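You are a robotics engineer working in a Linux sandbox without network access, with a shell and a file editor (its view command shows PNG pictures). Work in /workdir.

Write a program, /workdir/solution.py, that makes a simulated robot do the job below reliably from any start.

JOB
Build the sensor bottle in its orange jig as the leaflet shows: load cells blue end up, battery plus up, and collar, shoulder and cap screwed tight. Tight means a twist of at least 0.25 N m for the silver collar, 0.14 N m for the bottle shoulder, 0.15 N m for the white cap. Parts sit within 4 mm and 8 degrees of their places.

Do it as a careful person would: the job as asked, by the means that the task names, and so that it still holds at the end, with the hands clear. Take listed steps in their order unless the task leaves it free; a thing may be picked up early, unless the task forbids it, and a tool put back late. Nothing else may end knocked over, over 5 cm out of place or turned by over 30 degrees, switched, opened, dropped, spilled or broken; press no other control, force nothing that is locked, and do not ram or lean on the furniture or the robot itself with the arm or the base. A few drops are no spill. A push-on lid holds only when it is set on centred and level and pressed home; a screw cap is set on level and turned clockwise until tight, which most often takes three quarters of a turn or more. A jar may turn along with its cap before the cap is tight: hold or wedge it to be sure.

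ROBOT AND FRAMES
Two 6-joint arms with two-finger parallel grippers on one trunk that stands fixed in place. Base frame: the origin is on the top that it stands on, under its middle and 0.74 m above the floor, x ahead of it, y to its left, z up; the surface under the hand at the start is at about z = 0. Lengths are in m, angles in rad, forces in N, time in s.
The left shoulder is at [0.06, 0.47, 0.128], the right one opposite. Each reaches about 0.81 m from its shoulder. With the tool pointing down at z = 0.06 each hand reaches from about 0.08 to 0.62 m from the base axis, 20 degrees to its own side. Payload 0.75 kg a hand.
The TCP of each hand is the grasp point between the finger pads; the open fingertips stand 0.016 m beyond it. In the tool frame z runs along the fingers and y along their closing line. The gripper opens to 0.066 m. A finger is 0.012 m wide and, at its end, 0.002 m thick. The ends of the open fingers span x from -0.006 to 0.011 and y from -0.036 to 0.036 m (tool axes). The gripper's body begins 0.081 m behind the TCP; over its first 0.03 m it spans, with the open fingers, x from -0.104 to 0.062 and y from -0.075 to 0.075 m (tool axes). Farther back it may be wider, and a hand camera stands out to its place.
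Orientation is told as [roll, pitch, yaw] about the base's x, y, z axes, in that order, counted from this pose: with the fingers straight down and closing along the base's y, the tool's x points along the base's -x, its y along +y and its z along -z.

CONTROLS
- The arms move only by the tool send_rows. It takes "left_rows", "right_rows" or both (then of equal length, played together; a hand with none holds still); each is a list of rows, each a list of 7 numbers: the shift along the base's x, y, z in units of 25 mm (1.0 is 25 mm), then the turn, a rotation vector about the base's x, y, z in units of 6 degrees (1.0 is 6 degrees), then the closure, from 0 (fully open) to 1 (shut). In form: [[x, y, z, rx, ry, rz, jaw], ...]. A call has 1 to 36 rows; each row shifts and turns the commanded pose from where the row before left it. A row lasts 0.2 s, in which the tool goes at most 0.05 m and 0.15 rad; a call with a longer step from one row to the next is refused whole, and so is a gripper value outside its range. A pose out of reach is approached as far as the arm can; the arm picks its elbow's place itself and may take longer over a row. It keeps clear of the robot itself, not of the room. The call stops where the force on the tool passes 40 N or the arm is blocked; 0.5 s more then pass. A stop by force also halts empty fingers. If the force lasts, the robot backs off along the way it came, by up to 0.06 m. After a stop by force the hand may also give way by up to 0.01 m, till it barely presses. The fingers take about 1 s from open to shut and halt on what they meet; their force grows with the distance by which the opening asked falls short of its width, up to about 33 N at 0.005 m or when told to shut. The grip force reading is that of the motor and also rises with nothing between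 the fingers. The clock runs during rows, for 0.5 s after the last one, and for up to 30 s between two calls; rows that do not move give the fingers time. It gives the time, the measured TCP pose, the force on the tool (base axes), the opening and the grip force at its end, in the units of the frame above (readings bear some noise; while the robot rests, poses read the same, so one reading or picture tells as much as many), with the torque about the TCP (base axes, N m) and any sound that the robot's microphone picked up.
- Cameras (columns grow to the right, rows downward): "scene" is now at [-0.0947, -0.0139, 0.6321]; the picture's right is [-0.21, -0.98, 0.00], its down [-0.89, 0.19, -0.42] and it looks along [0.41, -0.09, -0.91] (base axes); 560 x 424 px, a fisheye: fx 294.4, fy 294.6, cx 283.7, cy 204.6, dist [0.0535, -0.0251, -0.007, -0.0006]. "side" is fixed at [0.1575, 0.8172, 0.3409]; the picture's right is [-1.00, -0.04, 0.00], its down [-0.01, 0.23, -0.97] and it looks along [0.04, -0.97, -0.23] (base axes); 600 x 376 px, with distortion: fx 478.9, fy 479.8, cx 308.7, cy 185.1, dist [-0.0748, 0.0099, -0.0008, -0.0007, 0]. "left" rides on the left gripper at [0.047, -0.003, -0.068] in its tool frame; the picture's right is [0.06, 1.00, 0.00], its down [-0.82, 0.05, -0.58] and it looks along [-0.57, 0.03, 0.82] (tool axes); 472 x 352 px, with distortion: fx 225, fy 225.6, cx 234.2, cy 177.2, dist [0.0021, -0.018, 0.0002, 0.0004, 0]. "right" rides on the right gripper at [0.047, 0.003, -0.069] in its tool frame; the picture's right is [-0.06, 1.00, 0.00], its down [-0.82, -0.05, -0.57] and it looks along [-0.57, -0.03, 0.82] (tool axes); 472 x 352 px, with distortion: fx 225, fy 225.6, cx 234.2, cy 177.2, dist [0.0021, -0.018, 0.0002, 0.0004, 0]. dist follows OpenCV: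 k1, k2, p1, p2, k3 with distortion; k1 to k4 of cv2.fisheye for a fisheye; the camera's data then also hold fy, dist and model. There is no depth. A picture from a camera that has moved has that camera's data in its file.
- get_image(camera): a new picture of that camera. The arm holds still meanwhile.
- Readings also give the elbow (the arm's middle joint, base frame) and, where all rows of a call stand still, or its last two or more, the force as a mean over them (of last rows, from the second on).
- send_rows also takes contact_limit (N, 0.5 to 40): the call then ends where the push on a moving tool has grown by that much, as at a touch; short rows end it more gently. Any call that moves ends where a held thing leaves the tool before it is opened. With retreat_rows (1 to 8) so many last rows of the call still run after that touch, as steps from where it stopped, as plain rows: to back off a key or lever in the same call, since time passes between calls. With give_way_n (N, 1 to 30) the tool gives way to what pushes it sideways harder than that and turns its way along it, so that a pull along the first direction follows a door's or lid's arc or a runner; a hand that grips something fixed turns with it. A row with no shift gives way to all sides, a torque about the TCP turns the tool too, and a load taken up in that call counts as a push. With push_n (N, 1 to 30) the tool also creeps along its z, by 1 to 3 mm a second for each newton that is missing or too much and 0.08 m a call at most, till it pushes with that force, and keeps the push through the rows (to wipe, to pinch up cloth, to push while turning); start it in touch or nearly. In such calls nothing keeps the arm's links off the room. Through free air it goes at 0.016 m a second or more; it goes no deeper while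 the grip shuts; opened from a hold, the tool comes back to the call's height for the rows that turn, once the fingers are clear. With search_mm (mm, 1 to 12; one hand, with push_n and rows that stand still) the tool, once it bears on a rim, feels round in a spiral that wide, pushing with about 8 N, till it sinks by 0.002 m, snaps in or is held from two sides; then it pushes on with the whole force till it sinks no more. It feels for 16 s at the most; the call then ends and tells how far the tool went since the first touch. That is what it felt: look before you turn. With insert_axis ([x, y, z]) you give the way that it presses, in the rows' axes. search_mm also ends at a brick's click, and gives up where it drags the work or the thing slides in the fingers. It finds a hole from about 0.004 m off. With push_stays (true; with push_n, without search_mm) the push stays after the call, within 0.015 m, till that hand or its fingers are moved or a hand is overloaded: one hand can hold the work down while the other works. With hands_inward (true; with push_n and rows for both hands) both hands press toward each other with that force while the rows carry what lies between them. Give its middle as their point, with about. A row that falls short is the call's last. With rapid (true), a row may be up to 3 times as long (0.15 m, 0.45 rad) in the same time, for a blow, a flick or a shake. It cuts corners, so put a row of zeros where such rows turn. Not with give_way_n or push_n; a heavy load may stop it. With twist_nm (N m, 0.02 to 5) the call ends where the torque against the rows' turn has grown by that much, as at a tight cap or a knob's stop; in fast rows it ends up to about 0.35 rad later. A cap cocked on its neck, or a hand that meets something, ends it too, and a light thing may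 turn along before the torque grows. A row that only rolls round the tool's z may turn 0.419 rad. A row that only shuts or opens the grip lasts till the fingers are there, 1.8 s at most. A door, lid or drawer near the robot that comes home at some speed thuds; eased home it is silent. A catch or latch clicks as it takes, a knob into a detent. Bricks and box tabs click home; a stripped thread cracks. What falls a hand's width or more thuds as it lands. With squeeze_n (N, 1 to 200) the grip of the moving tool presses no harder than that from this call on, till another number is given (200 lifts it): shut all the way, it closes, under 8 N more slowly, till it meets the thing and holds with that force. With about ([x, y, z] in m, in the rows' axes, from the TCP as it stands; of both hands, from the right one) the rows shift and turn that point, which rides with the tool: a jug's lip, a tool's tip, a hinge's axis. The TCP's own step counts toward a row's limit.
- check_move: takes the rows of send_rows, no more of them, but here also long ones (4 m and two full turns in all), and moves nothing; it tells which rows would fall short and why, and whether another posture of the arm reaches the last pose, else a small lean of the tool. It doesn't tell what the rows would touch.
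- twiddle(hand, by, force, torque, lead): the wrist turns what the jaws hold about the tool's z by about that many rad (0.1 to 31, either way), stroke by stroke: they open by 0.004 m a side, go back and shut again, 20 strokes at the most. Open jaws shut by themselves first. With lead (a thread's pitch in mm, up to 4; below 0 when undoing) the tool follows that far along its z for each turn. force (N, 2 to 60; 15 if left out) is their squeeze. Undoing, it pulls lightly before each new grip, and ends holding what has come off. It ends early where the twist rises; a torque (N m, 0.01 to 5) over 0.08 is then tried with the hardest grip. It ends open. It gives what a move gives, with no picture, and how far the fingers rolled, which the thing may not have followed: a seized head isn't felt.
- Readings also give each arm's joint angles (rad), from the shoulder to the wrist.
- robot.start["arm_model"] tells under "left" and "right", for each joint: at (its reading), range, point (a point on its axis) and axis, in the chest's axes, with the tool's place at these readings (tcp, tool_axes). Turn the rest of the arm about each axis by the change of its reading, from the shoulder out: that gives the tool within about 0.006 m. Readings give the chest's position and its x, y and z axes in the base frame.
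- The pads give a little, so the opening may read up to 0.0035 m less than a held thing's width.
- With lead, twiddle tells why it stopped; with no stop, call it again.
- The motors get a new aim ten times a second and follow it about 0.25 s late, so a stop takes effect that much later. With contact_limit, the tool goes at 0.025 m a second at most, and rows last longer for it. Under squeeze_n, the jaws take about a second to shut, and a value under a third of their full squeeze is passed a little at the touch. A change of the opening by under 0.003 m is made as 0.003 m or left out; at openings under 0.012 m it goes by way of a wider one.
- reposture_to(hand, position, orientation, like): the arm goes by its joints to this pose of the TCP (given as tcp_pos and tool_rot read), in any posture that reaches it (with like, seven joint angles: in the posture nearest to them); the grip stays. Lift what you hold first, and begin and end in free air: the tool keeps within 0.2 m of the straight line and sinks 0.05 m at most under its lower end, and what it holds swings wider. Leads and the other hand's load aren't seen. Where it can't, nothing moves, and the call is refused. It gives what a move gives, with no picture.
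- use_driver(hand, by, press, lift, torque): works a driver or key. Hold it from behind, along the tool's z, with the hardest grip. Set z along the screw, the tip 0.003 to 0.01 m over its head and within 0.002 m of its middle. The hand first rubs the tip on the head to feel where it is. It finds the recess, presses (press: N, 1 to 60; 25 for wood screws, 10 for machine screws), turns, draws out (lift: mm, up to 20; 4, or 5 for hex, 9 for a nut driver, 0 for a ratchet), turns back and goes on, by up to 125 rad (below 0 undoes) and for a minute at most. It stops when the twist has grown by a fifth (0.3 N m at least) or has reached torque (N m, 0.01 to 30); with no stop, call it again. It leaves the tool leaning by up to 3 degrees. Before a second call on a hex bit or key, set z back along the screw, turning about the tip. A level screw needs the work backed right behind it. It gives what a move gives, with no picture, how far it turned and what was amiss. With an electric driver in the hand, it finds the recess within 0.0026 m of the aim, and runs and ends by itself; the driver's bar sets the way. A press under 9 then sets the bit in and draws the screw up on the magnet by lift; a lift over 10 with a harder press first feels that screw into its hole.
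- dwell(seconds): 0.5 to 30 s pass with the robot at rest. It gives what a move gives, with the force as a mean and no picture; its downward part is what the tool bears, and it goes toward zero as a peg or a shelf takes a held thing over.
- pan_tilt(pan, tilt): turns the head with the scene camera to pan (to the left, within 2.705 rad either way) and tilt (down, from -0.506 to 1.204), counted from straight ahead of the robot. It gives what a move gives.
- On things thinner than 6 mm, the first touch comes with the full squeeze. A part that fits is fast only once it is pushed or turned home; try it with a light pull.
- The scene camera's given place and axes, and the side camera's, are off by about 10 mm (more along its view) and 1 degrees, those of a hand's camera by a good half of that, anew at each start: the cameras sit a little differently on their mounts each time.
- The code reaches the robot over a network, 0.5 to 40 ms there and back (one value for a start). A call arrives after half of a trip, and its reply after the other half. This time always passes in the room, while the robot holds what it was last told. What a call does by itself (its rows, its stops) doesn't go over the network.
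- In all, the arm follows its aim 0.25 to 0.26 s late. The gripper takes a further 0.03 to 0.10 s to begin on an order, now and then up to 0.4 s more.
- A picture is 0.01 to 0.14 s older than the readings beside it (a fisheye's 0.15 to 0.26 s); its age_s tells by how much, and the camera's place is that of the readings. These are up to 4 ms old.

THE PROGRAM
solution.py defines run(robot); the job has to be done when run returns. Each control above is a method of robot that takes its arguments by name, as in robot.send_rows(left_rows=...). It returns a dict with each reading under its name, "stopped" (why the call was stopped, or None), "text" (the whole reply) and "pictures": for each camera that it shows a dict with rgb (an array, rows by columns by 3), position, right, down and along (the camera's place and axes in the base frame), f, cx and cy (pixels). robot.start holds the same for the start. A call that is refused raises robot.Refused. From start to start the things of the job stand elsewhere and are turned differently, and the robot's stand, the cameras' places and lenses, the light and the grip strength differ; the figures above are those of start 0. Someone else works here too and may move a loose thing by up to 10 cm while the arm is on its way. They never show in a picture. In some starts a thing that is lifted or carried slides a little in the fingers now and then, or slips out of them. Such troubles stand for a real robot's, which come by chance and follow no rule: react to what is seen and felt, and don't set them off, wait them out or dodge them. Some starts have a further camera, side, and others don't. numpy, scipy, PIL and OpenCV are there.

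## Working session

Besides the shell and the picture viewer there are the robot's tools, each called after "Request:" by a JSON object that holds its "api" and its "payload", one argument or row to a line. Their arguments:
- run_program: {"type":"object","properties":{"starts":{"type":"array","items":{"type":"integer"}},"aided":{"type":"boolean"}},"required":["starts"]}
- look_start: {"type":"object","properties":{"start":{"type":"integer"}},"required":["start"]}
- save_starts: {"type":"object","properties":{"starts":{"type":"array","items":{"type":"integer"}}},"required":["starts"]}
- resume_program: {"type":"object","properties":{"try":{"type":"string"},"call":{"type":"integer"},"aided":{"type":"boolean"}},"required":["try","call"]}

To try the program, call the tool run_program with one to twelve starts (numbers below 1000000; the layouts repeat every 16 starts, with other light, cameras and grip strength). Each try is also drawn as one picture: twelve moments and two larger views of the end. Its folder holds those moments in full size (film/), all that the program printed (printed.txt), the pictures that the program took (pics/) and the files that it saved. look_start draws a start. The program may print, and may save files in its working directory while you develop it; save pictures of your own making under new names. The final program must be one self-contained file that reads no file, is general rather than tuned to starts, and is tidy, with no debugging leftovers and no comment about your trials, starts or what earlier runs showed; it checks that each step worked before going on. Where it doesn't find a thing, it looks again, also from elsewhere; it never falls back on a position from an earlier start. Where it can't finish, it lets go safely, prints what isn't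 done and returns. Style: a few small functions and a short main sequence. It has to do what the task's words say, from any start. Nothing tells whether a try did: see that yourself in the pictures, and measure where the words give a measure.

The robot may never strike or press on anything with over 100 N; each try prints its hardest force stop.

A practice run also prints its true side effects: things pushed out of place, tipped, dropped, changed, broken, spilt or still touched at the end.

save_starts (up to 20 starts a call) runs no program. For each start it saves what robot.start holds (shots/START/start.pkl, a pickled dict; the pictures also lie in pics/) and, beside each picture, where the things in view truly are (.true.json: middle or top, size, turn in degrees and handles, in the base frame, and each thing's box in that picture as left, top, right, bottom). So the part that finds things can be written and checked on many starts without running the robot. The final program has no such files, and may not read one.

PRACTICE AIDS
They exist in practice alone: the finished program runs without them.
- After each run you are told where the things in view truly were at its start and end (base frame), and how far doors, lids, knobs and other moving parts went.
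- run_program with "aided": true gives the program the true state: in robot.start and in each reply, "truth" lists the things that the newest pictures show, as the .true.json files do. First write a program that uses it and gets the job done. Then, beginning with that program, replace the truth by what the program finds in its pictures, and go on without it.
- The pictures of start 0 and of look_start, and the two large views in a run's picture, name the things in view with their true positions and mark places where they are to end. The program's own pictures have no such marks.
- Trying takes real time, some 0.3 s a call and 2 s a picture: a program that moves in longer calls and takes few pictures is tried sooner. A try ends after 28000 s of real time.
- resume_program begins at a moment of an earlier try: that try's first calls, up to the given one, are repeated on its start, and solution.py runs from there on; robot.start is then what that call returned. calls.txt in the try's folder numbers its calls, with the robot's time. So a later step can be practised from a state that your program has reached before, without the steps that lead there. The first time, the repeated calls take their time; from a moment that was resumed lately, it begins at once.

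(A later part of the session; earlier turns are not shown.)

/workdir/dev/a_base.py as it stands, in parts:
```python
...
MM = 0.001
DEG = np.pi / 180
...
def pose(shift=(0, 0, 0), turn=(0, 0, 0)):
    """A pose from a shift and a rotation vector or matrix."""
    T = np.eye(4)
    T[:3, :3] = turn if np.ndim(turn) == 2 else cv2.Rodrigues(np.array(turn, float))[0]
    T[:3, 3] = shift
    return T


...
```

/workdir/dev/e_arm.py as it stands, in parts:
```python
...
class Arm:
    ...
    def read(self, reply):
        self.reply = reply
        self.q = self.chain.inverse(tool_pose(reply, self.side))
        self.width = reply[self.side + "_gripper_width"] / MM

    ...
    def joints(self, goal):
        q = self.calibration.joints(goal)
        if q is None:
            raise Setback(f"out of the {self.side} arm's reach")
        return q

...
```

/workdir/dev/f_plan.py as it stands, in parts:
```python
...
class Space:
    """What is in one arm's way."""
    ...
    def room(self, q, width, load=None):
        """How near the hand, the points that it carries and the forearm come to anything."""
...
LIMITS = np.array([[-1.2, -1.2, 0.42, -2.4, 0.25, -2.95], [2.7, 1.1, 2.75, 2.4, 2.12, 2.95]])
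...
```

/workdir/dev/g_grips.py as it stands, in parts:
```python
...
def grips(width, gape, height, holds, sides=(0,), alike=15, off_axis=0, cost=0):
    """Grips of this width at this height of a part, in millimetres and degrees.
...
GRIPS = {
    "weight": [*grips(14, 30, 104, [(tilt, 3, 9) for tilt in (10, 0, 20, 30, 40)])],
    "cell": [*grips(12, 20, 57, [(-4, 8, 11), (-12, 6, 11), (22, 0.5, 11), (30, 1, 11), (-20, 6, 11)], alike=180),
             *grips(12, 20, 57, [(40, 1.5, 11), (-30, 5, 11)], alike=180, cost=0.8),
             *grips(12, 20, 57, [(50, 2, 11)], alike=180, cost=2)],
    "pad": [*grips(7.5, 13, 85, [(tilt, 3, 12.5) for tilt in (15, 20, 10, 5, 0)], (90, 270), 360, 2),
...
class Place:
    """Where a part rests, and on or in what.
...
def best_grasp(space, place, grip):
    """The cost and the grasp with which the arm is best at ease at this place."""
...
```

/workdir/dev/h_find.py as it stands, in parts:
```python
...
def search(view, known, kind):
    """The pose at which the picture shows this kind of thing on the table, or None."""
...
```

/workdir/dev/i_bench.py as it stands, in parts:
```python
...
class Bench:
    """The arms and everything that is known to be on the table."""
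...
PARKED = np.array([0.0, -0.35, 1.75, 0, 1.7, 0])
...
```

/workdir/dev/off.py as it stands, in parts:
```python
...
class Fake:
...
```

```bash
cd /workdir/dev; cat f_plan.py g_grips.py
```

```text
# ---------------------------------------------------------------- keeping clear of things

class Thing:
    """Something on the table: its pose, and for a part, the place where it rests."""

    def __init__(self, kind, T, place=None):
        self.kind, self.T, self.place, self.mesh = kind, T, place, mesh_of(kind)
        self.grip = self.grasp = self.in_hand = None
        self.last_places, self.mishaps, self.twists, self.turns = [place], [], [], 0

    @property
    def cloud(self):
        return apply(self.T, cloud_of(self.kind, SPACING.get(self.kind, 2.5)))


@cache
def mesh_of(kind):
    return Mesh(SHAPES[kind])


@cache
def cloud_of(kind, spacing):
    return mesh_of(kind).cloud(spacing)


@cache
def hand_cloud(width):
    """Points on a hand with this opening, and the room that each of them needs."""
    body = block(0, 0, 76, 150, -111, -81, "finger") + block(-21, 0, 166, 56, -150, -81, "finger")
    body += block(0, 0, 80, 90, -240, -111, "finger") + block(50, 0, 24, 24, -81, -56, "finger")
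    knuckles = loft(rectangle(0, width / 2 + 24, -81, 60, 36), rectangle(0, width / 2 + 12.3, -26, 34, 16), "finger")
    clouds = [Mesh(finger_faces(width)).cloud(2.5), Mesh(mirrored(knuckles)).cloud(8), Mesh(body).cloud(16)]
    return np.concatenate(clouds), np.repeat([0, 4 * MM, 8 * MM], [len(cloud) for cloud in clouds])


class Space:
    """What is in one arm's way."""

    def __init__(self, bench, arm, without=()):
        other = bench.other(arm)
        clouds = [thing.cloud for thing in bench.things if thing not in (*without, arm.held)]
        if other not in without:
            clouds.append(apply(other.tool, hand_cloud(other.OPEN)[0]))
        self.arm, self.tree = arm, cKDTree(np.concatenate(clouds))

    def room(self, q, width, load=None):
        """How near the hand, the points that it carries and the forearm come to anything."""
        points, needs = hand_cloud(round(width))
        if load is not None:
            points, needs = np.r_[points, load], np.r_[needs, np.zeros(len(load))]
        forearm = np.linspace(*self.arm.chain.joint_axes(q)[0][[2, 4]], 8)
        points, needs = apply(self.arm.calibration.tool(q), points), np.r_[needs, [0.04] * 8]
        near = np.r_[self.tree.query(points, distance_upper_bound=0.04)[0],
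                     self.tree.query(forearm, distance_upper_bound=0.08)[0]]
        return min(0.03, (np.minimum(near, np.r_[points, forearm][:, 2]) - needs).min())

    def passable(self, a, b, load, ends):
        """Whether the way from posture a to b keeps clear; near the route's ends less room will do."""
        count = int(self.arm.sweep(a, b) / 0.012) + 2
        for q in np.linspace(a, b, count)[np.argsort(np.arange(count) * 0.618 % 1)]:
            tip = self.arm.chain.forward(q)[:3, 3]
            needed = min(0.022, *(0.7 * room + 0.2 * norm(tip - place) for place, room in ends))
            if self.room(q, self.arm.width, load) < needed:
                return False
        return True

    def route(self, goal):
        """Postures that lead the arm to the goal posture without touching anything."""
        arm, rng = self.arm, np.random.default_rng(0)
        load = apply(arm.held.in_hand, cloud_of(arm.held.kind, 4)) if arm.held else None
        ends = [(arm.chain.forward(q)[:3, 3], self.room(q, arm.width, load)) for q in (arm.q, goal)]
        if self.passable(arm.q, goal, load, ends):
            return [goal]
        exits = [arm.q], [goal]
        for i in range(120):
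            found, others = exits[i % 2], exits[1 - i % 2]
            noise = rng.normal(size=6) * [0.2, 0.2, 0.2, 0.2, 0.2, 0.6] * np.clip((i - 5) / 30, 0, 1.5)
            q = found[0] + noise + (0.1 + 0.1 * (i // 2 % 4)) * np.array([0, -1, 0, 0, 0.7, 0])
            q = np.clip(q, LIMITS[0], LIMITS[1])
            if not self.passable(found[0], q, load, ends):
                continue
            found.append(q)
            for other in sorted(others, key=lambda other: norm(other - q))[:3]:
                if self.passable(q, other, load, ends):
                    return [q, other][::1 - 2 * (i % 2)] + [goal]
        raise Setback(f"the {arm.side} arm finds no free way")


LIMITS = np.array([[-1.2, -1.2, 0.42, -2.4, 0.25, -2.95], [2.7, 1.1, 2.75, 2.4, 2.12, 2.95]])
SPACING = {"frame": 1.5, "cell": 1.5, "pad": 2, "rack": 4, "jig": 4, "leaflet": 6, "scope": 10, "bin": 12,
           "mast": 8, "foot": 8}
FOOT = (placed(lathe([(112, 0), (112, 2.4), (0, 2.4)], "black", steps=8), pose(turn=Z * 22.5 * DEG))
        + block(-138.5, 0, 117, 115, 0, 2.41, "black") + block(-132, 0, 113, 81, 2.4, 50, "black")
        + lathe([(62, 2.4), (62, 78.5), (0, 78.5)], "black", steps=24))
SHAPES.update({
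    "leaflet": [([(0, -210, 0), (135, -210, 265), (135, 210, 265), (0, 210, 0)], "white")],
    "scope": block(60, -35, 150, 310, 0, 165, "metal") + block(-15, 0, 1, 185, 42, 145, "black"),
    "bin": block(0, 0, 240, 160, 0, 125, "blue"),
    "mast": lathe([(58, 0), (58, 12), (0, 12)], "black")
    + loft(rectangle(0, 0, 0, 75, 70), rectangle(-190, 0, 600, 60, 55), "black"),
    "foot": FOOT + lathe([(112, 0), (120, 35), (120, 70), (113, 92), (62, 137), (62, 170), (0, 170)], "black", steps=24),
})


def strain(q):
    """How near a posture is to the limits of the joints; None beyond them."""
    if q is None or np.any(q < LIMITS[0]) or np.any(q > LIMITS[1]):
        return None
    left = np.minimum(q - LIMITS[0], LIMITS[1] - q)
    return np.sum(np.clip(1 - left / [0.3, 0.2, 0.3, 1.2, 0.15, 0.8], 0, 1) ** 2) + 0.05 * q[5] ** 2


# ---------------------------------------------------------------- choosing arms and grips

class Grip:
    """One way to pinch a kind of part.  Its grasps differ only by turns under which the part looks the same."""

    def __init__(self, width, gape, tilt, cost, grasps):
        self.width, self.gape, self.tilt, self.cost, self.grasps = width, gape, tilt, cost, grasps


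def grips(width, gape, height, holds, sides=(0,), alike=15, off_axis=0, cost=0):
    """Grips of this width at this height of a part, in millimetres and degrees.

    Each hold is the hand's tilt toward its camera's side and the point of the fingers (x, z) that
    lies on the part's axis; the first hold is preferred.
    """
    for rank, (tilt, x, z) in enumerate(holds):
        hand = pose(Z * height * MM, -Y * tilt * DEG) @ pose(turn=TOOL_DOWN) @ pose(-np.array([x, 0, z]) * MM)
        for side in sides:
            grasps = [pose(X * off_axis * MM, Z * (side + yaw) * DEG) @ hand for yaw in range(0, 360, alike)]
            yield Grip(width, gape, tilt, cost + 0.12 * rank, grasps)


GRIPS = {
    "weight": [*grips(14, 30, 104, [(tilt, 3, 9) for tilt in (10, 0, 20, 30, 40)])],
    "cell": [*grips(12, 20, 57, [(-4, 8, 11), (-12, 6, 11), (22, 0.5, 11), (30, 1, 11), (-20, 6, 11)], alike=180),
             *grips(12, 20, 57, [(40, 1.5, 11), (-30, 5, 11)], alike=180, cost=0.8),
             *grips(12, 20, 57, [(50, 2, 11)], alike=180, cost=2)],
    "pad": [*grips(7.5, 13, 85, [(tilt, 3, 12.5) for tilt in (15, 20, 10, 5, 0)], (90, 270), 360, 2),
            *grips(7.5, 13, 85, [(tilt, 3, 12.5) for tilt in (-5, 30)], (90, 270), 360, 2, cost=0.9),
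            *grips(7.5, 13, 85, [(tilt, 3, 12.5) for tilt in (-10, -25)], (90, 270), 360, 2, cost=2.2)],
    "collar": [*grips(50, 66, 20, [(0, 1, 8), (15, 3, 8), (30, 3, 8), (45, 3, 8)])],
    "board": [*grips(30.6, 39, 10, [(tilt, 3, 12) for tilt in (0, 10, 20, 30, 40)])],
    "battery": [*grips(24.2, 40, 16.5, [(tilt, 3, 13) for tilt in (0, 10, 20, 30, 40)])],
    "shoulder": [*grips(25.8, 42, 70, [(0, 1, 9), (20, 3, 10), (74, 4, 10), (-64, 2, 10), (82, 4, 10), (-74, 2, 10),
                                       (56, 4, 10), (-56, 2, 10), (95, 5, 10), (-95, -1, 10), (109, 7.5, 10)]),
                 *grips(61.6, 66, 16, [(tilt, 3, 10) for tilt in (109, -109, 90, -90, 128, -128, 75, -143)], cost=0.7)],
    "ring": [*grips(42.4, 58, 5, [(tilt, 3, 13.5) for tilt in (0, 10, 20, 30, 40)])],
    "cap": [*grips(33.6, 50, 9, [(0, 1, 11), (15, 3, 11), (30, 3, 11), (45, 3, 11)])],
}
LYING = pose([-0.0373, 0, 0.0379], Y * 109 * DEG)


class Place:
    """Where a part rests, and on or in what.

    The part has to rise by the depth to come free, and comes and goes by way of the gate.
    It is let go the drop above its rest.  On a thread, it needs the twist to be tight.
    """

    def __init__(self, T, depth=0.025, holder=None, way_out=Z * 0.012, drop=0, thread=(0, 0, 0)):
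        self.T, self.depth, self.holder, self.drop = T, depth, holder, drop
        self.twist, self.turns, self.sink = thread
        self.release, self.hover = raised(T, drop), raised(T, depth + 0.008)
        self.gate = pose(way_out) @ self.hover


def best_grasp(space, place, grip):
    """The cost and the grasp with which the arm is best at ease at this place."""
    arm, gape, rated, best = space.arm, grip.gape, [], (np.inf, None)
    if place.twist and abs(grip.tilt) > 50:
        return best
    for grasp in grip.grasps:
        if apply(place.release @ grasp, hand_cloud(gape)[0][::10])[:, 2].min() < 0:
            continue
        postures = []
        for T in (place.release, place.gate, place.hover):
            postures.append(arm.calibration.joints(T @ grasp, 2))
            if strain(postures[-1]) is None:
                break
        else:
            rated.append((max(map(strain, postures)), postures, grasp))
    for cost, postures, grasp in sorted(rated, key=lambda entry: entry[0]):
        if cost >= best[0] - 0.1:
            break
        if space.room(postures[0], gape) > 0.7 * MM:
            rooms = [space.room(q, gape) for q in postures]
            cost += 1.5 * np.exp(-min(rooms) / 0.003) + np.exp(-rooms[1] / 0.01)
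            if min(rooms) > 0.7 * MM and cost < best[0]:
                best = cost, grasp
    return best


def free_spots(bench, part, count=5):
    """Well spread points on the table that lie clear of all other things, best for both arms first."""
    grid = np.mgrid[-0.1:0.5:0.02, -0.4:0.4:0.02, 0:1].reshape(3, -1).T
    others = np.concatenate([thing.cloud for thing in bench.things if thing is not part])
    clear = cKDTree(others[others[:, 2] < 0.15] * [1, 1, 0]).query(grid)[0]
    far = np.array([norm((grid - arm.chain.shoulder)[:, :2]) for arm in bench.arms])
    worth = np.minimum(clear, 0.1) - 0.5 * np.maximum(far.max(0), 0.52) - 1e3 * (clear < 0.05)
    worth -= np.maximum(0, 0.12 - grid[:, 0]) + 2 * np.maximum(0, 0.3 - far.min(0))
    spots = []
    for _ in range(count):
        spots.append(grid[worth.argmax()])
        worth -= norm(grid - spots[-1]) < 0.07
    return spots


def table_places(bench, part):
    places = [Place(pose(spot)) for spot in free_spots(bench, part)]
    if part.T[2, 2] < 0.5:
        places += [Place(place.T @ turn @ LYING) for place in places[:3] for turn in QUARTERS]
    return places


def stopovers(bench, part):
    """Places where the part can wait for another grip or the other arm."""
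    if part.kind in bench.slots:
        return bench.free(bench.sockets[part.kind] + bench.slots[part.kind])
    return table_places(bench, part)


Leg = namedtuple("Leg", "arm grip take put place")


class Planner:
    """Finds out how one part is best moved."""

    STOPOVER = 1.5

    def __init__(self, bench, part):
        self.bench, self.part, self.ease = bench, part, cache(best_grasp)
        self.spaces = [Space(bench, arm, [part, *bench.arms]) for arm in bench.arms]

    def leg(self, source, goal, limit):
        """The cost and the best leg from one place to another, if there is one that costs less than the limit."""
        found = None
        for grip, space in product(GRIPS[self.part.kind], self.spaces):
            cost = grip.cost + 0.5 * self.part.mishaps.count((space.arm, grip))
            if cost < limit and cost + self.ease(space, source, grip)[0] < limit:
                (taking, take), (putting, put) = self.ease(space, source, grip), self.ease(space, goal, grip)
                if cost + taking + putting < limit:
                    limit, found = cost + taking + putting, Leg(space.arm, grip, take, put, goal)
        return limit, found

    def way(self, target):
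        """The cost and the first leg of the easiest way to the target."""
        costs, firsts = {place: np.inf for place in [target, *stopovers(self.bench, self.part)]}, {}
        place, spent = self.part.place, 0
        while place is not target and spent < np.inf:
            for goal in costs:
                before = spent + self.STOPOVER * (goal is not target)
                cost, leg = self.leg(place, goal, min(costs[goal], costs[target]) - before)
                if leg:
                    costs[goal], firsts[goal] = before + cost, firsts.get(place, leg)
            place = min(costs, key=costs.get)
            spent = costs.pop(place)
        return spent, firsts.get(target)

    def first_leg(self, target):
        cost, leg = self.way(target)
        if leg is None:
            raise Setback(f"there is no way to bring the {self.part.kind} to its place")
        note("plan", None, None, self.part.kind, cost, describe(leg, target))
        return leg


def next_pair(bench, kind):
    """Pairs the waiting parts of this kind with the free slots.  Returns the most awkward pair that has a fair way."""
    slots = bench.free(bench.slots[kind])
    planners = [Planner(bench, part) for part in bench.all(kind) if part.place not in bench.slots[kind]]
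    costs = np.array([[planner.leg(planner.part.place, slot, 3)[0] for slot in slots] for planner in planners])
    for row, column in sorted(zip(*linear_sum_assignment(costs)), key=lambda pair: -costs[pair]):
        if planners[row].way(slots[column])[0] < 4:
            break
    return planners[row].part, slots[column]
```

```bash
cd /workdir/dev; cat h_find.py i_bench.py; cat /tmp/nf.py
```

```text
# ---------------------------------------------------------------- searching a picture

PITCH = 5 * MM
PLAN = np.mgrid[-0.2:0.76:PITCH, -0.76:0.76:PITCH, 0:1][..., 0].transpose(1, 2, 0)


def likeness(view, stuff):
    """How much each pixel looks like this material.  Bare metal shows only by its edges."""
    light, hue = view.tint[..., 0] - TINTS[STUFF["table"], 0], view.tint[..., 1:]
    grey, wanted = norm(hue) < 0.08, TINTS[STUFF[stuff], 1:]
    if stuff == "table":
        return np.clip(2 - np.abs(light + 0.02) / 0.04, 0, 1) * grey
    if stuff == "white":
        return np.clip(light / 0.04, 0, 4) * grey
    if stuff == "black":
        return np.clip(-2 - light / 0.05, 0, 1) * grey
    if stuff == "metal":
        edges = np.abs(light - cv2.GaussianBlur(light, (0, 0), 2)) / 0.01
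        return np.clip(edges - 0.3, 0, 1) * cv2.erode(np.float32(grey & (light > -0.17)), np.ones((5, 5)))
    return np.clip(3 * hue @ wanted / (wanted @ wanted) - 0.7, 0, 1) * np.maximum(unit(hue) @ unit(wanted), 0) ** 12


def uncovered(view, things):
    """Which pixels show none of these things."""
    free = np.ones(view.rgb.shape[:2], np.float32)
    for thing in things:
        points = apply(inv(view.T), thing.cloud)
        pixels = view.project(points[points[:, 2] > 0.3 * norm(points)])
        if len(pixels):
            cv2.fillConvexPoly(free, cv2.convexHull(pixels.round().astype(np.int32)), 0)
    return cv2.erode(free, np.ones((3, 3)))


def candidates(view, known, faces, stuffs, rests, furniture=False):
    """Scores and poses, best first, at which these materials of a shape stand out from the table.

    The shape may lie anywhere in any of the given rests.  The known things hide what is behind them.
    """
    @cache
    def layer(stuff, level):
        """The likeness of the points at this level over the table, less that of their surroundings."""
        pixels = np.float32(view.project(apply(inv(view.T), PLAN + Z * level * 2 * PITCH)))
        like, seen = (cv2.remap(image, pixels, None, cv2.INTER_LINEAR) for image in (likes[stuff], free))
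        around = cv2.blur(like, window) / (cv2.blur(seen, window) + 1e-3)
        return around if stuff == "table" else np.clip(like - seen * around, -1, 1)

    def score(stuff, rest):
        cells = np.round(apply(rest, marks[stuff]) / PITCH / [1, 1, 2]).astype(int)
        return np.maximum(sum(np.roll(layer(stuff, level), (-x, -y), (0, 1)) for x, y, level in cells), 0) / len(cells)

    free = uncovered(view, known)
    likes = {stuff: np.float32(likeness(view, stuff) * free) for stuff in [*stuffs, "table"]}
    marks = {stuff: Mesh([face for face in faces if face[1] == stuff]).samples(300 // len(stuffs)) for stuff in stuffs}
    window = (int(np.ptp(np.concatenate([*marks.values()]), axis=0).max() / PITCH) + 14,) * 2
    scores = np.array([np.prod([score(stuff, rest) for stuff in stuffs], 0) ** (1 / len(stuffs)) for rest in rests])
    scores *= PLAN[..., 0] > 0.2 if furniture else np.clip(2 * layer("table", 0) - 0.4, 0, 1)
    peaks = np.argwhere((scores == maximum_filter(scores, (1, 9, 9))) & (scores > max(0.08, 0.7 * scores.max())))
    ranked = sorted(map(tuple, peaks), key=scores.__getitem__)[:-20:-1]
    return [(scores[rest, x, y], pose(PLAN[x, y]) @ rests[rest]) for rest, x, y in ranked]


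def turns(first, last, step, rest=pose()):
    return [pose(turn=Z * yaw * DEG) @ rest for yaw in range(first, last, step)]


SOCKETS = {
    "weight": [pose(Z * 6 * MM)],
    "cell": [pose(np.array([-30, y, 6]) * MM) for y in RACK_ROWS],
    "pad": [pose(np.array([28.3, y, 6]) * MM, Z * np.pi) for y in RACK_ROWS],
}
LOOKS = {
    "leaflet": (["white"], turns(-40, 41, 4), True),
    "jig": (["orange", "green"], turns(-45, 45, 9)),
    "rack": (["blue", "black", "white"], turns(0, 360, 6)),
    "stand": (["brass", "white"], turns(-45, 45, 15)),
    "scope": (["black"], turns(-20, 21, 5), True),
    "bin": (["blue"], [pose()], True),
    "shoulder": (["green"], [pose()] + turns(0, 360, 20, LYING)),
    "board": (["purple"], [pose()]),
    "battery": (["yellow"], [pose()]),
    "ring": (["teal"], [pose()]),
    "collar": (["metal"], [pose()]),
    "cap": (["white"], [pose()]),
}
CONTENTS = {"rack": ["cell", "pad"], "stand": ["weight"]}


def whole(kind):
    """The faces of a thing and of what it holds at the start."""
    faces = SHAPES[kind] + SHAPES["frame"] * (kind == "jig")
    return faces + [face for part in CONTENTS.get(kind, []) for T in SOCKETS[part]
                    for face in placed(SHAPES[part], pose(T[:3, 3] / MM, T[:3, :3]))]


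def search(view, known, kind):
    """The pose at which the picture shows this kind of thing on the table, or None."""
    faces, to_camera, best, found = whole(kind), inv(view.T), 0.7, None
    mesh, doubt = Mesh(faces), spread([8, 8, 0.1], [0.1, 0.1, 8], to_camera[:3, :3])
    for score, T in candidates(view, known, faces, *LOOKS[kind]):
        near = [Body(thing.mesh, to_camera @ thing.T) for thing in known if norm((thing.T - T)[:2, 3]) < 0.25]
        body = best_fit(view, mesh, [to_camera @ T], doubt, 6, near)
        worth = np.sqrt(score * body.count) * body.match
        if worth > best and body.match > 0.35:
            best, found = worth, view.T @ body.T
            chosen = body  # dev
    note("search", *((view, [chosen]) if found is not None else (None, None)), kind, best, None if found is None else found[:3, 3] / MM)
    return found


# ---------------------------------------------------------------- the bench

class Bench:
    """The arms and everything that is known to be on the table."""

    def __init__(self, robot):
        self.robot, self.slots, self.sockets = robot, {}, {kind: [] for kind in SOCKETS}
        self.arms = [Arm(robot, side) for side in ("left", "right")]
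        self.things = [Thing("foot", pose(arm.chain.shoulder * [1, 1, 0])) for arm in self.arms]
        self.things.append(Thing("mast", pose()))

    def other(self, arm):
        return self.arms[arm is self.arms[0]]

    def all(self, kind):
        return [thing for thing in self.things if thing.kind == kind]

    def one(self, kind):
        return self.all(kind)[0]

    def add(self, kind, T):
        """Notes a thing that has been found, and what it holds."""
        thing = Thing(kind, T, Place(T))
        self.things += [thing] + [Thing("frame", T)] * (kind == "jig")
        for part in CONTENTS.get(kind, []):
            for socket in SOCKETS[part]:
                place = Place(T @ socket, 0.019 if part == "weight" else 0.013, thing, drop=0.003)
                self.sockets[part].append(place)
                self.things.append(Thing(part, place.T @ pose(turn=Y * 3 * DEG * (part == "pad")), place))
        return thing

    def free(self, places):
        return [place for place in places if all(thing.place is not place for thing in self.things)]

    def travel(self, arm, q):
        arm.follow(Space(self, arm).route(q))

    def parked(self, arm):
        return norm(arm.q - PARKED) < 0.1

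    def park(self, arm):
        if not self.parked(arm):
            self.travel(arm, PARKED)

    def see(self, arm, view, doubts, reach):
        """Fits the given things, whose poses have these covariances, to a picture from this arm."""
        to_camera, bodies = inv(view.T), {}
        turn = both(to_camera[:3, :3])
        for thing in self.things:
            if thing in doubts:
                bodies[thing] = Body(thing.mesh, to_camera @ thing.T, turn @ doubts[thing] @ turn.T)
            elif thing.kind not in FURNITURE and any(norm((thing.T - other.T)[:2, 3]) < 0.16 for other in doubts):
                bodies[thing] = Body(thing.mesh, to_camera @ thing.T)
        fit(view, [*bodies.values(), arm.fingers], reach)
        return bodies


PARKED = np.array([0.0, -0.35, 1.75, 0, 1.7, 0])
FURNITURE = ("foot", "mast", "leaflet", "scope", "bin")
LOOSE = ("shoulder", "board", "battery", "ring", "collar", "cap")


def viewpoints(bench, arm, target, count):
    """Postures, as unlike each other as can be, from which the hand's camera sees this point."""
    space, found = Space(bench, arm), []
    for yaw in range(0, 360, 20):
        for tilt, distance in ((0, 0.24), (20, 0.25), (40, 0.28), (55, 0.32)):
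            R = pose(turn=Z * yaw * DEG) @ pose(turn=-Y * tilt * DEG) @ pose(turn=TOOL_DOWN)
            sight = arm.told_mount[:3, 3] + distance * unit(np.array([-0.3, 0, 1]))
            q = arm.calibration.joints(pose(target) @ R @ pose(-sight), 2)
            if strain(q) is not None and strain(q) < 1 and space.room(q, arm.OPEN) > 0.029:
                found.append((q, tilt))
    if not found:
        return []
    chosen = [min(found, key=lambda entry: strain(entry[0]) + entry[1] / 100)[0]]
    while len(chosen) < min(count, len(found)):
        chosen.append(max(found, key=lambda entry: min(norm(entry[0] - q) for q in chosen) - entry[1] / 100)[0])
    return chosen


def overview(bench, pan):
    """A picture from the head.  The arms' feet in it tell where the camera truly is."""
    bench.robot.pan_tilt(pan=pan, tilt=1.2)
    bench.robot.dwell(seconds=0.5)
    view = View(bench.robot.get_image(camera="scene")["pictures"]["scene"])
    feet = Mesh([face for foot in bench.all("foot") for face in placed(FOOT, pose(foot.T[:3, 3] / MM))])
    told, A = inv(view.T), lever_arm(inv(view.T)[:3, 3])
    guesses = [pose(Z * depth * MM, Z * roll * DEG) @ told for depth in range(-40, 41, 20) for roll in (-1.5, 0, 1.5)]
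    body = best_fit(view, feet, guesses, A @ spread(10, 1) @ A.T, 15)
    note("overview", view, [body], gap(view.T, inv(body.T)))
    if body.match > 0.5:
        view.T = inv(body.T)
    return view


def look_round(bench, middles=()):
    """Pictures of the table: from the head, and then from the hands round about these points."""
    for arm in bench.arms:
        bench.park(arm)
    for pan in (-0.3, 0.2, -0.8):
        yield overview(bench, pan)
    for arm in bench.arms:
        yield arm.look()
    for middle, arm in product(middles, bench.arms):
        for q in viewpoints(bench, arm, middle, 3):
            bench.travel(arm, q)
            yield arm.look()
        bench.park(arm)


def survey(bench):
    """Finds the jig, the holders with their parts, the furniture and as many loose parts as show."""
    for view in look_round(bench):
        for kind in LOOKS:
            T = None if bench.all(kind) else search(view, bench.things, kind)
            if T is not None:
                bench.add(kind, T)
        missing = [kind for kind in ("leaflet", "jig", "rack", "stand") if not bench.all(kind)]
        if not missing:
            return
    raise Setback(f"the {missing[0]} is nowhere to be seen")


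def find(bench, kind, part=None):
    """Looks for a part on the table till it is seen, and notes where the other loose parts are now."""
    middles = [thing.T[:3, 3] * [1, 1, 0] for thing in [part, bench.one("jig"), bench.one("stand")] if thing]
    others = [thing for thing in bench.things
              if thing is not part and thing.kind in LOOSE and thing.place and not thing.place.holder]
    for view in look_round(bench, middles):
        for other in others if view.fisheye else []:
            T = search(view, [thing for thing in bench.things if thing not in (part, other)], other.kind)
            if T is not None:
                other.T, other.place = T, Place(T)
        T = search(view, [thing for thing in bench.things if thing is not part], kind)
        if T is not None:
            part = part or bench.add(kind, T)
            part.T, part.place = T, Place(T)
            return part
    raise Setback(f"the {kind} is nowhere to be seen")


def find_mount(arm, views):
    """Where the camera sits on the hand, from the open fingers: they are what stays dark in all these pictures."""
    told, shadow = inv(arm.told_mount), copy(views[0])
    brightest = np.max([view.rgb.max(2) for view in views], axis=0)
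    shadow.rgb = np.dstack([np.interp(brightest, [85, 120], [32, 130])] * 3).astype(np.float32)
    guesses = [pose(Z * depth * MM) @ told for depth in range(-20, 21, 4)]
    body = best_fit(shadow, arm.fingers.mesh, guesses, spread(5, 0.6), 50)
    note("fingers", shadow, [body], arm.side, gap(told, body.T))
    if body.match < 0.8:
        raise Setback(f"the {arm.side} camera does not show the fingers")
    return inv(body.T)


def calibrate(bench, arm):
    """Finds where the camera sits on the hand, and the arm's errors, from pictures of the jig."""
    jig, landmark, shots = bench.one("jig"), Mesh(SHAPES["jig"] + SHAPES["frame"]), []
    for q in viewpoints(bench, arm, jig.T[:3, 3] + Z * 0.04, 5):
        bench.travel(arm, q)
        shots.append((arm.q, arm.look()))
    bench.park(arm)
    arm.calibration = Calibration(arm.chain, find_mount(arm, [view for _, view in shots]))
    for q, view in shots:
        expected = inv(arm.calibration.camera(q)[0]) @ jig.T
        body = best_fit(view, landmark, [pose(Z * depth) @ expected for depth in (-0.015, 0, 0.015)],
                        spread(10, 4), 40, [arm.fingers])
        note("calibrate", view, [body], arm.side, gap(expected, body.T))
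        if body.match > 0.6:
            camera = jig.T @ inv(body.T)
            A = both(camera[:3, :3]) @ lever_arm(-body.T[:3, 3])
            arm.calibration.learn(q, camera, 4 * A @ body.doubt @ A.T)
    if len(arm.calibration.sightings) < 3:
        raise Setback(f"the {arm.side} camera does not show the jig")
exec(open('/workdir/dev/off.py').read())
bench=Bench(Fake(0)); arm=bench.arms[1]
for a in bench.arms: a.q=PARKED.copy()
space=Space(bench,arm,bench.arms)
for kind,rs in (('battery',(125,132,140)),('cap',(129,135,145)),('board',(135,141,150)),('ring',(134,141,150)),('collar',(143,150,160))):
    for r in rs:
        for az in (70,):
            T=pose(arm.chain.shoulder*[1,1,0]+pose(turn=Z*az*DEG)[:3,0]*r*MM)
            print(kind,r,az,[(g.tilt,round(float(best_grasp(space,Place(T),g)[0]),1)) for g in GRIPS[kind]])
```

```bash
cd /workdir/dev; cat > /tmp/nf2.py <<'E'
exec(open('/workdir/dev/off.py').read())
bench=Bench(Fake(0)); arm=bench.arms[1]
for a in bench.arms: a.q=PARKED.copy()
space=Space(bench,arm,bench.arms)
np.set_printoptions(precision=2,suppress=True)
print([ (j['range']) for j in Fake(0).start['arm_model']['right']['joints']] if 'joints' in Fake(0).start['arm_model']['right'] else Fake(0).start['arm_model']['right'].keys())
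for kind,r in (('battery',125),('board',132),('ring',135),('collar',140),('cap',130)):
    T=pose(arm.chain.shoulder*[1,1,0]+pose(turn=Z*70*DEG)[:3,0]*r*MM)
    pl=Place(T)
    for g in GRIPS[kind]:
        best=None
        for k,grasp in enumerate(g.grasps):
            qs=[arm.calibration.joints(P@grasp,2) for P in (pl.release,pl.gate)]
            if any(q is None for q in qs): continue
            rooms=[space.room(q,g.gape)/MM for q in qs]
            over=max(np.max(np.r_[LIMITS[0]-q,q-LIMITS[1]]) for q in qs)
            sc=min(min(rooms),5)-100*max(over,0)
            if best is None or sc>best[0]: best=(sc,k*15,np.round(rooms,1),qs[0],qs[1])
        print(kind,r,g.tilt,best)
E
python /tmp/nf2.py
```

```text
dict_keys(['at', 'range', 'point', 'axis', 'slides', 'tcp', 'tool_axes'])
battery 125 0 (np.float64(-9.159289350985592), 75, array([-5. , -4.9]), array([ 1.22, -0.56,  2.79, -0.  ,  0.91, -0.09]), array([ 1.22, -0.69,  2.68, -0.  ,  1.15, -0.09]))
battery 125 10 (np.float64(-4.8737740130153275), 285, array([-4.9, -3.5]), array([ 1.35, -0.43,  2.72, -0.1 ,  1.  ,  2.71]), array([ 1.35, -0.56,  2.63, -0.09,  1.23,  2.69]))
battery 125 20 (np.float64(-2.2964757785763092), 300, array([-2.3, -0.8]), array([ 1.53, -0.3 ,  2.67, -0.21,  1.08,  2.7 ]), array([ 1.53, -0.44,  2.58, -0.19,  1.3 ,  2.65]))
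battery 125 30 (np.float64(-1.490660547475486), 210, array([-1.5,  0.4]), array([ 0.91, -0.12,  2.57,  0.2 ,  1.19, -2.88]), array([ 0.91, -0.26,  2.5 ,  0.19,  1.4 , -2.84]))
battery 125 40 (np.float64(-0.4678911675770037), 300, array([-0.5,  0.3]), array([ 1.68,  0.01,  2.52, -0.28,  1.27,  2.89]), array([ 1.68, -0.14,  2.47, -0.27,  1.47,  2.84]))
board 132 0 (np.float64(-9.556232561527965), 180, array([-4.6, -4.2]), array([ 1.24, -0.51,  2.8 , -0.  ,  0.85, -1.9 ]), array([ 1.24, -0.66,  2.7 , -0.  ,  1.1 , -1.9 ]))
board 132 10 (np.float64(-5.396261344299395), 270, array([-5.2, -5.4]), array([ 1.29, -0.36,  2.71, -0.06,  0.96,  2.9 ]), array([ 1.29, -0.5 ,  2.62, -0.05,  1.19,  2.89]))
board 132 20 (np.float64(-2.7118680283444196), 300, array([-2.7, -2. ]), array([ 1.51, -0.25,  2.66, -0.22,  1.04,  2.7 ]), array([ 1.51, -0.4 ,  2.58, -0.2 ,  1.26,  2.65]))
board 132 30 (np.float64(-1.151919843870617), 210, array([-1.2,  0.7]), array([ 0.92, -0.07,  2.55,  0.21,  1.16, -2.88]), array([ 0.92, -0.22,  2.49,  0.2 ,  1.36, -2.84]))
board 132 40 (np.float64(0.03705632733859754), 285, array([1.5, 1.5]), array([ 1.53,  0.08,  2.46, -0.2 ,  1.28,  2.96]), array([ 1.53, -0.06,  2.42, -0.19,  1.46,  2.93]))
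ring 135 0 (np.float64(-9.932332967408026), 30, array([-6.1, -1.1]), array([ 1.21, -0.47,  2.79,  0.  ,  0.82,  0.68]), array([ 1.21, -0.62,  2.69,  0.  ,  1.07,  0.68]))
ring 135 10 (np.float64(-4.761145346441483), 285, array([-4.8, -4.3]), array([ 1.34, -0.34,  2.71, -0.1 ,  0.93,  2.72]), array([ 1.34, -0.49,  2.63, -0.09,  1.16,  2.69]))
ring 135 20 (np.float64(-2.6857338990957493), 300, array([-2.7, -1.8]), array([ 1.51, -0.22,  2.65, -0.22,  1.02,  2.7 ]), array([ 1.51, -0.37,  2.58, -0.2 ,  1.24,  2.65]))
ring 135 30 (np.float64(-1.8476739494674397), 210, array([-1.8,  1.1]), array([ 0.92, -0.05,  2.55,  0.21,  1.14, -2.88]), array([ 0.92, -0.2 ,  2.49,  0.2 ,  1.34, -2.84]))
ring 135 40 (np.float64(-1.9086022950727137), 285, array([-0.4,  0.8]), array([ 1.53,  0.11,  2.45, -0.2 ,  1.27,  2.97]), array([ 1.53, -0.04,  2.41, -0.2 ,  1.45,  2.93]))
collar 140 0 (np.float64(-6.072605690218409), 330, array([-4.8, -2.9]), array([ 1.21, -0.5 ,  2.76,  0.  ,  0.87,  1.74]), array([ 1.21, -0.63,  2.66,  0.  ,  1.11,  1.74]))
collar 140 15 (np.float64(-2.2434322200920565), 300, array([-2.2,  0.3]), array([ 1.44, -0.32,  2.66, -0.19,  1.01,  2.61]), array([ 1.44, -0.46,  2.58, -0.17,  1.23,  2.56]))
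collar 140 30 (np.float64(2.2450422595654516), 225, array([4.9, 4.1]), array([ 1.04, -0.06,  2.5 ,  0.13,  1.21, -2.97]), array([ 1.04, -0.19,  2.44,  0.13,  1.41, -2.94]))
collar 140 45 (np.float64(0.4726125874589246), 210, array([0.5, 1.8]), array([ 0.87,  0.13,  2.41,  0.25,  1.36, -2.95]), array([ 0.87, -0.01,  2.37,  0.24,  1.53, -2.9 ]))
cap 130 0 (np.float64(-10.36440317863238), 45, array([-5. , -3.7]), array([ 1.22, -0.5 ,  2.8 ,  0.  ,  0.84,  0.43]), array([ 1.22, -0.66,  2.7 ,  0.  ,  1.1 ,  0.43]))
cap 130 15 (np.float64(-4.721569429116041), 270, array([-4.6, -4.7]), array([ 1.32, -0.28,  2.67, -0.08,  1.  ,  2.94]), array([ 1.32, -0.42,  2.59, -0.07,  1.23,  2.92]))
cap 130 30 (np.float64(-1.6175319212136545), 285, array([-1.6,  0.1]), array([ 1.49, -0.07,  2.55, -0.18,  1.16,  2.92]), array([ 1.49, -0.21,  2.49, -0.17,  1.36,  2.88]))
cap 130 45 (np.float64(-2.0390024101432465), 300, array([-0.7, -2. ]), array([ 1.69,  0.13,  2.48, -0.3 ,  1.29,  2.93]), array([ 1.69, -0.03,  2.44, -0.29,  1.47,  2.87]))
```

```bash
cd /workdir; python - <<'E'
import json,glob,pickle,numpy as np
# nearest distances of loose parts to the feet over all known starts
for s in range(16):
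    f=sorted(glob.glob(f'shots/{s}/pics/*scene*.true.json'))
    if not f: print(s,glob.glob(f'shots/{s}/*/*')[:5]); continue
    T=json.load(open(f[0])); T=T['things'] if isinstance(T,dict) else T
    out=[]
    for t in T:
        c=t.get('centre') or t.get('middle')
        if c is None: continue
        for y in (0.47,-0.47):
            r=np.hypot(c[0]-0.06,c[1]-y)
            if r<0.2: out.append((t['name'],round(r*1000)))
    print(s,out)
E
```

```text
0 []
1 []
2 [('load cell', 189), ('bottle shoulder', 176)]
3 []
4 [('purple sensor board', 141)]
5 [('teal light ring', 165)]
6 []
7 []
8 []
9 []
10 []
11 [('white cap', 181)]
12 []
13 []
14 [('purple sensor board', 166), ('white cap', 193)]
15 [('load cell', 184), ('purple sensor board', 151)]
```

```bash
cd /workdir; cat dev/t10.py; ls runs | tail -3; head -c 5000 runs/047*/log.txt; head -c 2500 runs/047*/printed.txt
```

```text
def run(robot):
    bench = Bench(robot)
    for arm in bench.arms:
        arm.follow([np.r_[arm.q[0], PARKED[1:]], PARKED])
    rng, out = np.random.default_rng(1), []
    arm = bench.arms[1]
    for width in (40, 58):
        arm.grip(width)
        n = 0
        while n < 400:
            az, lean, side, yaw = rng.uniform(-20, 130) * DEG, rng.uniform(-10, 55) * DEG, rng.uniform(-30, 30) * DEG, rng.uniform(-180, 180) * DEG
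            if rng.random() < 0.5: yaw = rng.choice([0, np.pi]) + rng.normal() * 0.2; side *= 0.3
            z = rng.uniform(0.012, 0.06)
            R = pose(turn=Z * az) @ pose(turn=Y * lean) @ pose(turn=X * side) @ pose(turn=Z * yaw) @ pose(turn=TOOL_DOWN)
            out_dir = pose(turn=Z * az)[:3, 0]
            Ts = [pose(arm.chain.shoulder * [1, 1, 0] + out_dir * r + Z * z) @ R for r in np.arange(0.2, 0.085, -0.004)]
            qs = [arm.chain.inverse(T) for T in Ts]
            if qs[0] is None or qs[0][4] > 2.19 or abs(qs[0][5]) > 2.9: continue
            n += 1
            poses = [arm.command(arm.q + arm.lead)] + [arm.chain.forward(a) for a in np.linspace(arm.q, qs[0], 8)[1:-1]] + Ts
            rows = [[*(gap(a, b) / arm.ROW), arm.jaw] for a, b in zip(poses, poses[1:])]
            try:
                r = robot.check_move(**{arm.side + "_rows": rows})
                out.append((width, az, lean, side, yaw, poses, qs, r["text"]))
            except robot.Refused as e:
                print(e)
    pickle.dump(out, open("checks.pkl", "wb"))
    print(out[0][-1])
046_start72
046_start73
047_start37
right hand would fall short: row 21, 22, 23, 24, 25, 26, 27, 28, 29, 30, 31, 32, 33, 34, 35 (row 21: the arm would meet the robot's body; short by 0.003 m and 0.0 rad; no clear posture reaches the last pose from here)
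```

```bash
cd /workdir/dev; cat > /tmp/kc.py <<'E'
exec(open('/workdir/dev/off.py').read())
import re
bench=Bench(Fake(0)); arm=bench.arms[1]
for a in bench.arms: a.q=PARKED.copy()
space=Space(bench,arm,bench.arms)
out=pickle.load(open('/workdir/runs/047_start37/checks.pkl','rb'))
R=[]
for width,az,lean,side,yaw,poses,qs,text in out:
    m=re.search(r'\(row (\d+): ([^;]*)',text)
    if not m: continue
    row=int(m.group(1)); 
    if 'body' not in m.group(2) and 'meet' not in m.group(2): continue
    k=row-7   # index of Ts of the first failing
    if k<1 or k>=len(qs) or qs[k] is None or qs[k-1] is None: continue
    R.append((space.room(qs[k],width)/MM, space.room(qs[k-1],width)/MM, 200-4*k, lean/DEG, az/DEG, yaw/DEG, poses[-1][2,3]/MM))
R=np.array(R); print(len(R)); 
print(np.percentile(R[:,0],[0,5,25,50,75,95,99,100]))
print(np.round(R[np.argsort(-R[:,0])[:12]],1))
E
python /tmp/kc.py
```

```text
795
[-29.1 -10.2  -5.8  -2.9  -0.6   1.3   2.1   4.4]
[[   4.4    7.2  132.    47.3   -8.9   -5.3   57.5]
 [   4.2    2.9  136.    46.9   36.6  -12.5   54.8]
 [   3.     3.3  140.    54.2   37.6  -72.1   34.4]
 [   2.8    2.8  132.    51.1   48.5  -15.5   52.4]
 [   2.7    4.4  140.    50.7   27.  -122.7   38.6]
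 [   2.6    5.3  132.    43.   -13.9   -8.4   57.9]
 [   2.3    0.9  136.    52.6   -8.7   98.6   41.4]
 [   2.3    5.8  132.    48.    40.    -1.3   58.6]
 [   2.1    3.5  132.    53.3   20.7   16.3   49.6]
 [   2.     2.4  144.    54.1   41.5 -120.7   43.5]
 [   2.     3.5  132.    44.   101.    18.3   35.7]
 [   2.     0.5  132.    54.    71.4  140.2   34.6]]
```

```bash
cd /workdir/dev; cat > /tmp/nf.py <<'E'
exec(open('/workdir/dev/off.py').read())
bench=Bench(Fake(0)); arm=bench.arms[1]
for a in bench.arms: a.q=PARKED.copy()
space=Space(bench,arm,bench.arms)
GRIPS['board']+=[*grips(30.6, 39, 10, [(50, 3, 12)])]
GRIPS['ring']+=[*grips(42.4, 58, 5, [(50, 3, 13.5)])]
GRIPS['battery']+=[*grips(24.2, 40, 16.5, [(50, 3, 13)])]
for kind,rs in (('board',(129,132,135,138,141,145)),('ring',(135,141,145)),('battery',(125,130,135))):
    for r in rs:
        for az in (70,):
            T=pose(arm.chain.shoulder*[1,1,0]+pose(turn=Z*az*DEG)[:3,0]*r*MM)
            print(kind,r,az,[(g.tilt,round(float(best_grasp(space,Place(T),g)[0]),1)) for g in GRIPS[kind]])
E
python /tmp/nf.py; cat a_base.py | sed -n 1,151p
```

```text
board 129 70 [(0, inf), (10, inf), (20, inf), (30, inf), (40, inf), (50, inf)]
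board 132 70 [(0, inf), (10, inf), (20, inf), (30, inf), (40, inf), (50, inf)]
board 135 70 [(0, inf), (10, inf), (20, inf), (30, inf), (40, inf), (50, inf)]
board 138 70 [(0, inf), (10, inf), (20, inf), (30, inf), (40, 2.9), (50, inf)]
board 141 70 [(0, inf), (10, inf), (20, inf), (30, 2.8), (40, 2.5), (50, 3.1)]
board 145 70 [(0, inf), (10, inf), (20, 2.6), (30, 2.1), (40, 2.3), (50, 2.4)]
ring 135 70 [(0, inf), (10, inf), (20, inf), (30, inf), (40, inf), (50, inf)]
ring 141 70 [(0, inf), (10, inf), (20, inf), (30, inf), (40, inf), (50, inf)]
ring 145 70 [(0, inf), (10, inf), (20, inf), (30, inf), (40, inf), (50, inf)]
battery 125 70 [(0, inf), (10, inf), (20, inf), (30, inf), (40, inf), (50, inf)]
battery 130 70 [(0, inf), (10, inf), (20, inf), (30, inf), (40, inf), (50, inf)]
battery 135 70 [(0, inf), (10, inf), (20, inf), (30, inf), (40, inf), (50, 3.4)]
"""Builds the sensor bottle in its jig with two arms.

Every part has a small 3D model.  The models are fitted to the edges in the hand cameras'
pictures, which tells where a part and its place truly are; the arms are then corrected
until the two line up.  Lengths are in metres, poses are 4 x 4 matrices.
"""
from collections import namedtuple
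from contextlib import suppress
from copy import copy
from functools import cache
from itertools import pairwise, product

import cv2
import numpy as np
from scipy.ndimage import maximum_filter
from scipy.optimize import linear_sum_assignment
from scipy.spatial import cKDTree
from scipy.spatial.transform import Rotation

MM = 0.001
DEG = np.pi / 180
X, Y, Z = np.eye(3)
TOOL_DOWN = np.diag([-1.0, 1.0, -1.0])


# ---------------------------------------------------------------- poses

def pose(shift=(0, 0, 0), turn=(0, 0, 0)):
    """A pose from a shift and a rotation vector or matrix."""
    T = np.eye(4)
    T[:3, :3] = turn if np.ndim(turn) == 2 else cv2.Rodrigues(np.array(turn, float))[0]
    T[:3, 3] = shift
    return T


def inv(T):
    return pose(-T[:3, :3].T @ T[:3, 3], T[:3, :3].T)


def apply(T, points):
    return np.asarray(points) @ T[:3, :3].T + T[:3, 3]


def rotvec(R):
    return Rotation.from_matrix(R[:3, :3]).as_rotvec()


def gap(A, B):
    """The shift and the turn that take pose A to pose B."""
    return np.r_[B[:3, 3] - A[:3, 3], rotvec(B[:3, :3] @ A[:3, :3].T)]


def moved(T, step):
    """Pose T after a shift and a turn about its own origin."""
    return pose(T[:3, 3] + step[:3], pose(turn=step[3:])[:3, :3] @ T[:3, :3])


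def norm(v):
    return np.linalg.norm(v, axis=-1)


def unit(v):
    return v / (norm(v)[..., None] + 1e-12)


def raised(T, height):
    return pose(Z * height) @ T


def angle_about(axis, a, b):
    """The turn about the axis that takes direction a toward direction b."""
    return np.arctan2(axis @ np.cross(a, b), a @ b - (a @ axis) * (b @ axis))


def tool_pose(reading, side):
    R = Rotation.from_euler("xyz", reading[side + "_tool_rot"]).as_matrix()
    return pose(reading[side + "_tcp_pos"], R @ TOOL_DOWN)


class Chain:
    """The kinematics of one arm."""

    def __init__(self, start, side):
        model = start["arm_model"][side]
        used = [i for i, axis in enumerate(model["axis"]) if any(axis)]
        chest = np.array(start["chest position"])
        self.zero = np.array(model["at"])[used]
        self.range = np.array(model["range"])[used]
        self.points = np.array(model["point"])[used] + chest
        self.axes = unit(np.array(model["axis"])[used])
        R = Rotation.from_matrix(np.array(model["tool_axes"]).T).as_matrix()
        self.tool = pose(model["tcp"] + chest, R)
        self.shoulder = self.points[1]

    def links(self, q):
        """How the links have moved from where the model tells them."""
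        T, result = np.eye(4), []
        for axis, point, angle in zip(self.axes, self.points, q - self.zero):
            link = pose(turn=axis * angle)
            link[:3, 3] = point - link[:3, :3] @ point
            T = T @ link
            result.append(T)
        return np.array(result)

    def forward(self, q):
        return self.links(q)[-1] @ self.tool

    def joint_axes(self, q):
        """A point on each joint's axis, and its direction."""
        links = self.links(q)
        return (np.einsum("nij,nj->ni", links[:, :3, :3], self.points) + links[:, :3, 3],
                np.einsum("nij,nj->ni", links[:, :3, :3], self.axes))

    def jacobian(self, q, point):
        """How each joint shifts this point of the tool, and turns the tool."""
        points, axes = self.joint_axes(q)
        return np.c_[np.cross(axes, point - points), axes].T

    def levers(self, q):
        """The lever by which the hand's weight works on each joint."""
        return self.jacobian(q, apply(self.forward(q), [0, 0, -0.1]))[2]

    def inverse(self, goal, forward=None, rounds=3):
        """The joint angles at which forward() gives this pose of the tool, or None."""
        aim = goal
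        for _ in range(rounds - 1):
            q = self.ideal_inverse(aim)
            if q is None:
                return None
            aim = goal @ inv((forward or self.forward)(q)) @ aim
        return self.ideal_inverse(aim)

    def ideal_inverse(self, goal):
        def turned(*joints):
            return np.linalg.multi_dot([np.eye(3)] + [pose(turn=axes[i] * turns[i])[:3, :3] for i in joints])

        axes, turns, z = self.axes, np.zeros(6), self.tool[:3, 2]
        shoulder, elbow, wrist = self.points[[1, 2, 4]]
        whole = goal @ inv(self.tool)
        upper, fore, reach = elbow - shoulder, wrist - elbow, apply(whole, wrist) - shoulder
        bend = (reach @ reach - upper @ upper - fore @ fore) / (2 * norm(upper) * norm(fore))
        if abs(bend) >= 1:
            return None
        turns[0] = angle_about(axes[0], wrist - shoulder, reach)
        turns[2] = np.arccos(bend) - angle_about(axes[2], upper, fore)
        turns[1] = angle_about(axes[1], upper + turned(2) @ fore, reach @ turned(0))
        rest = turned(0, 1, 2).T @ whole[:3, :3]
        turns[3] = angle_about(axes[3], z, rest @ z)
        turns[4] = angle_about(axes[4], z, rest @ z @ turned(3))
        turns[5] = angle_about(axes[5], axes[4], rest @ axes[4] @ turned(3, 4))
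        return (self.zero + turns + np.pi) % (2 * np.pi) - np.pi
```

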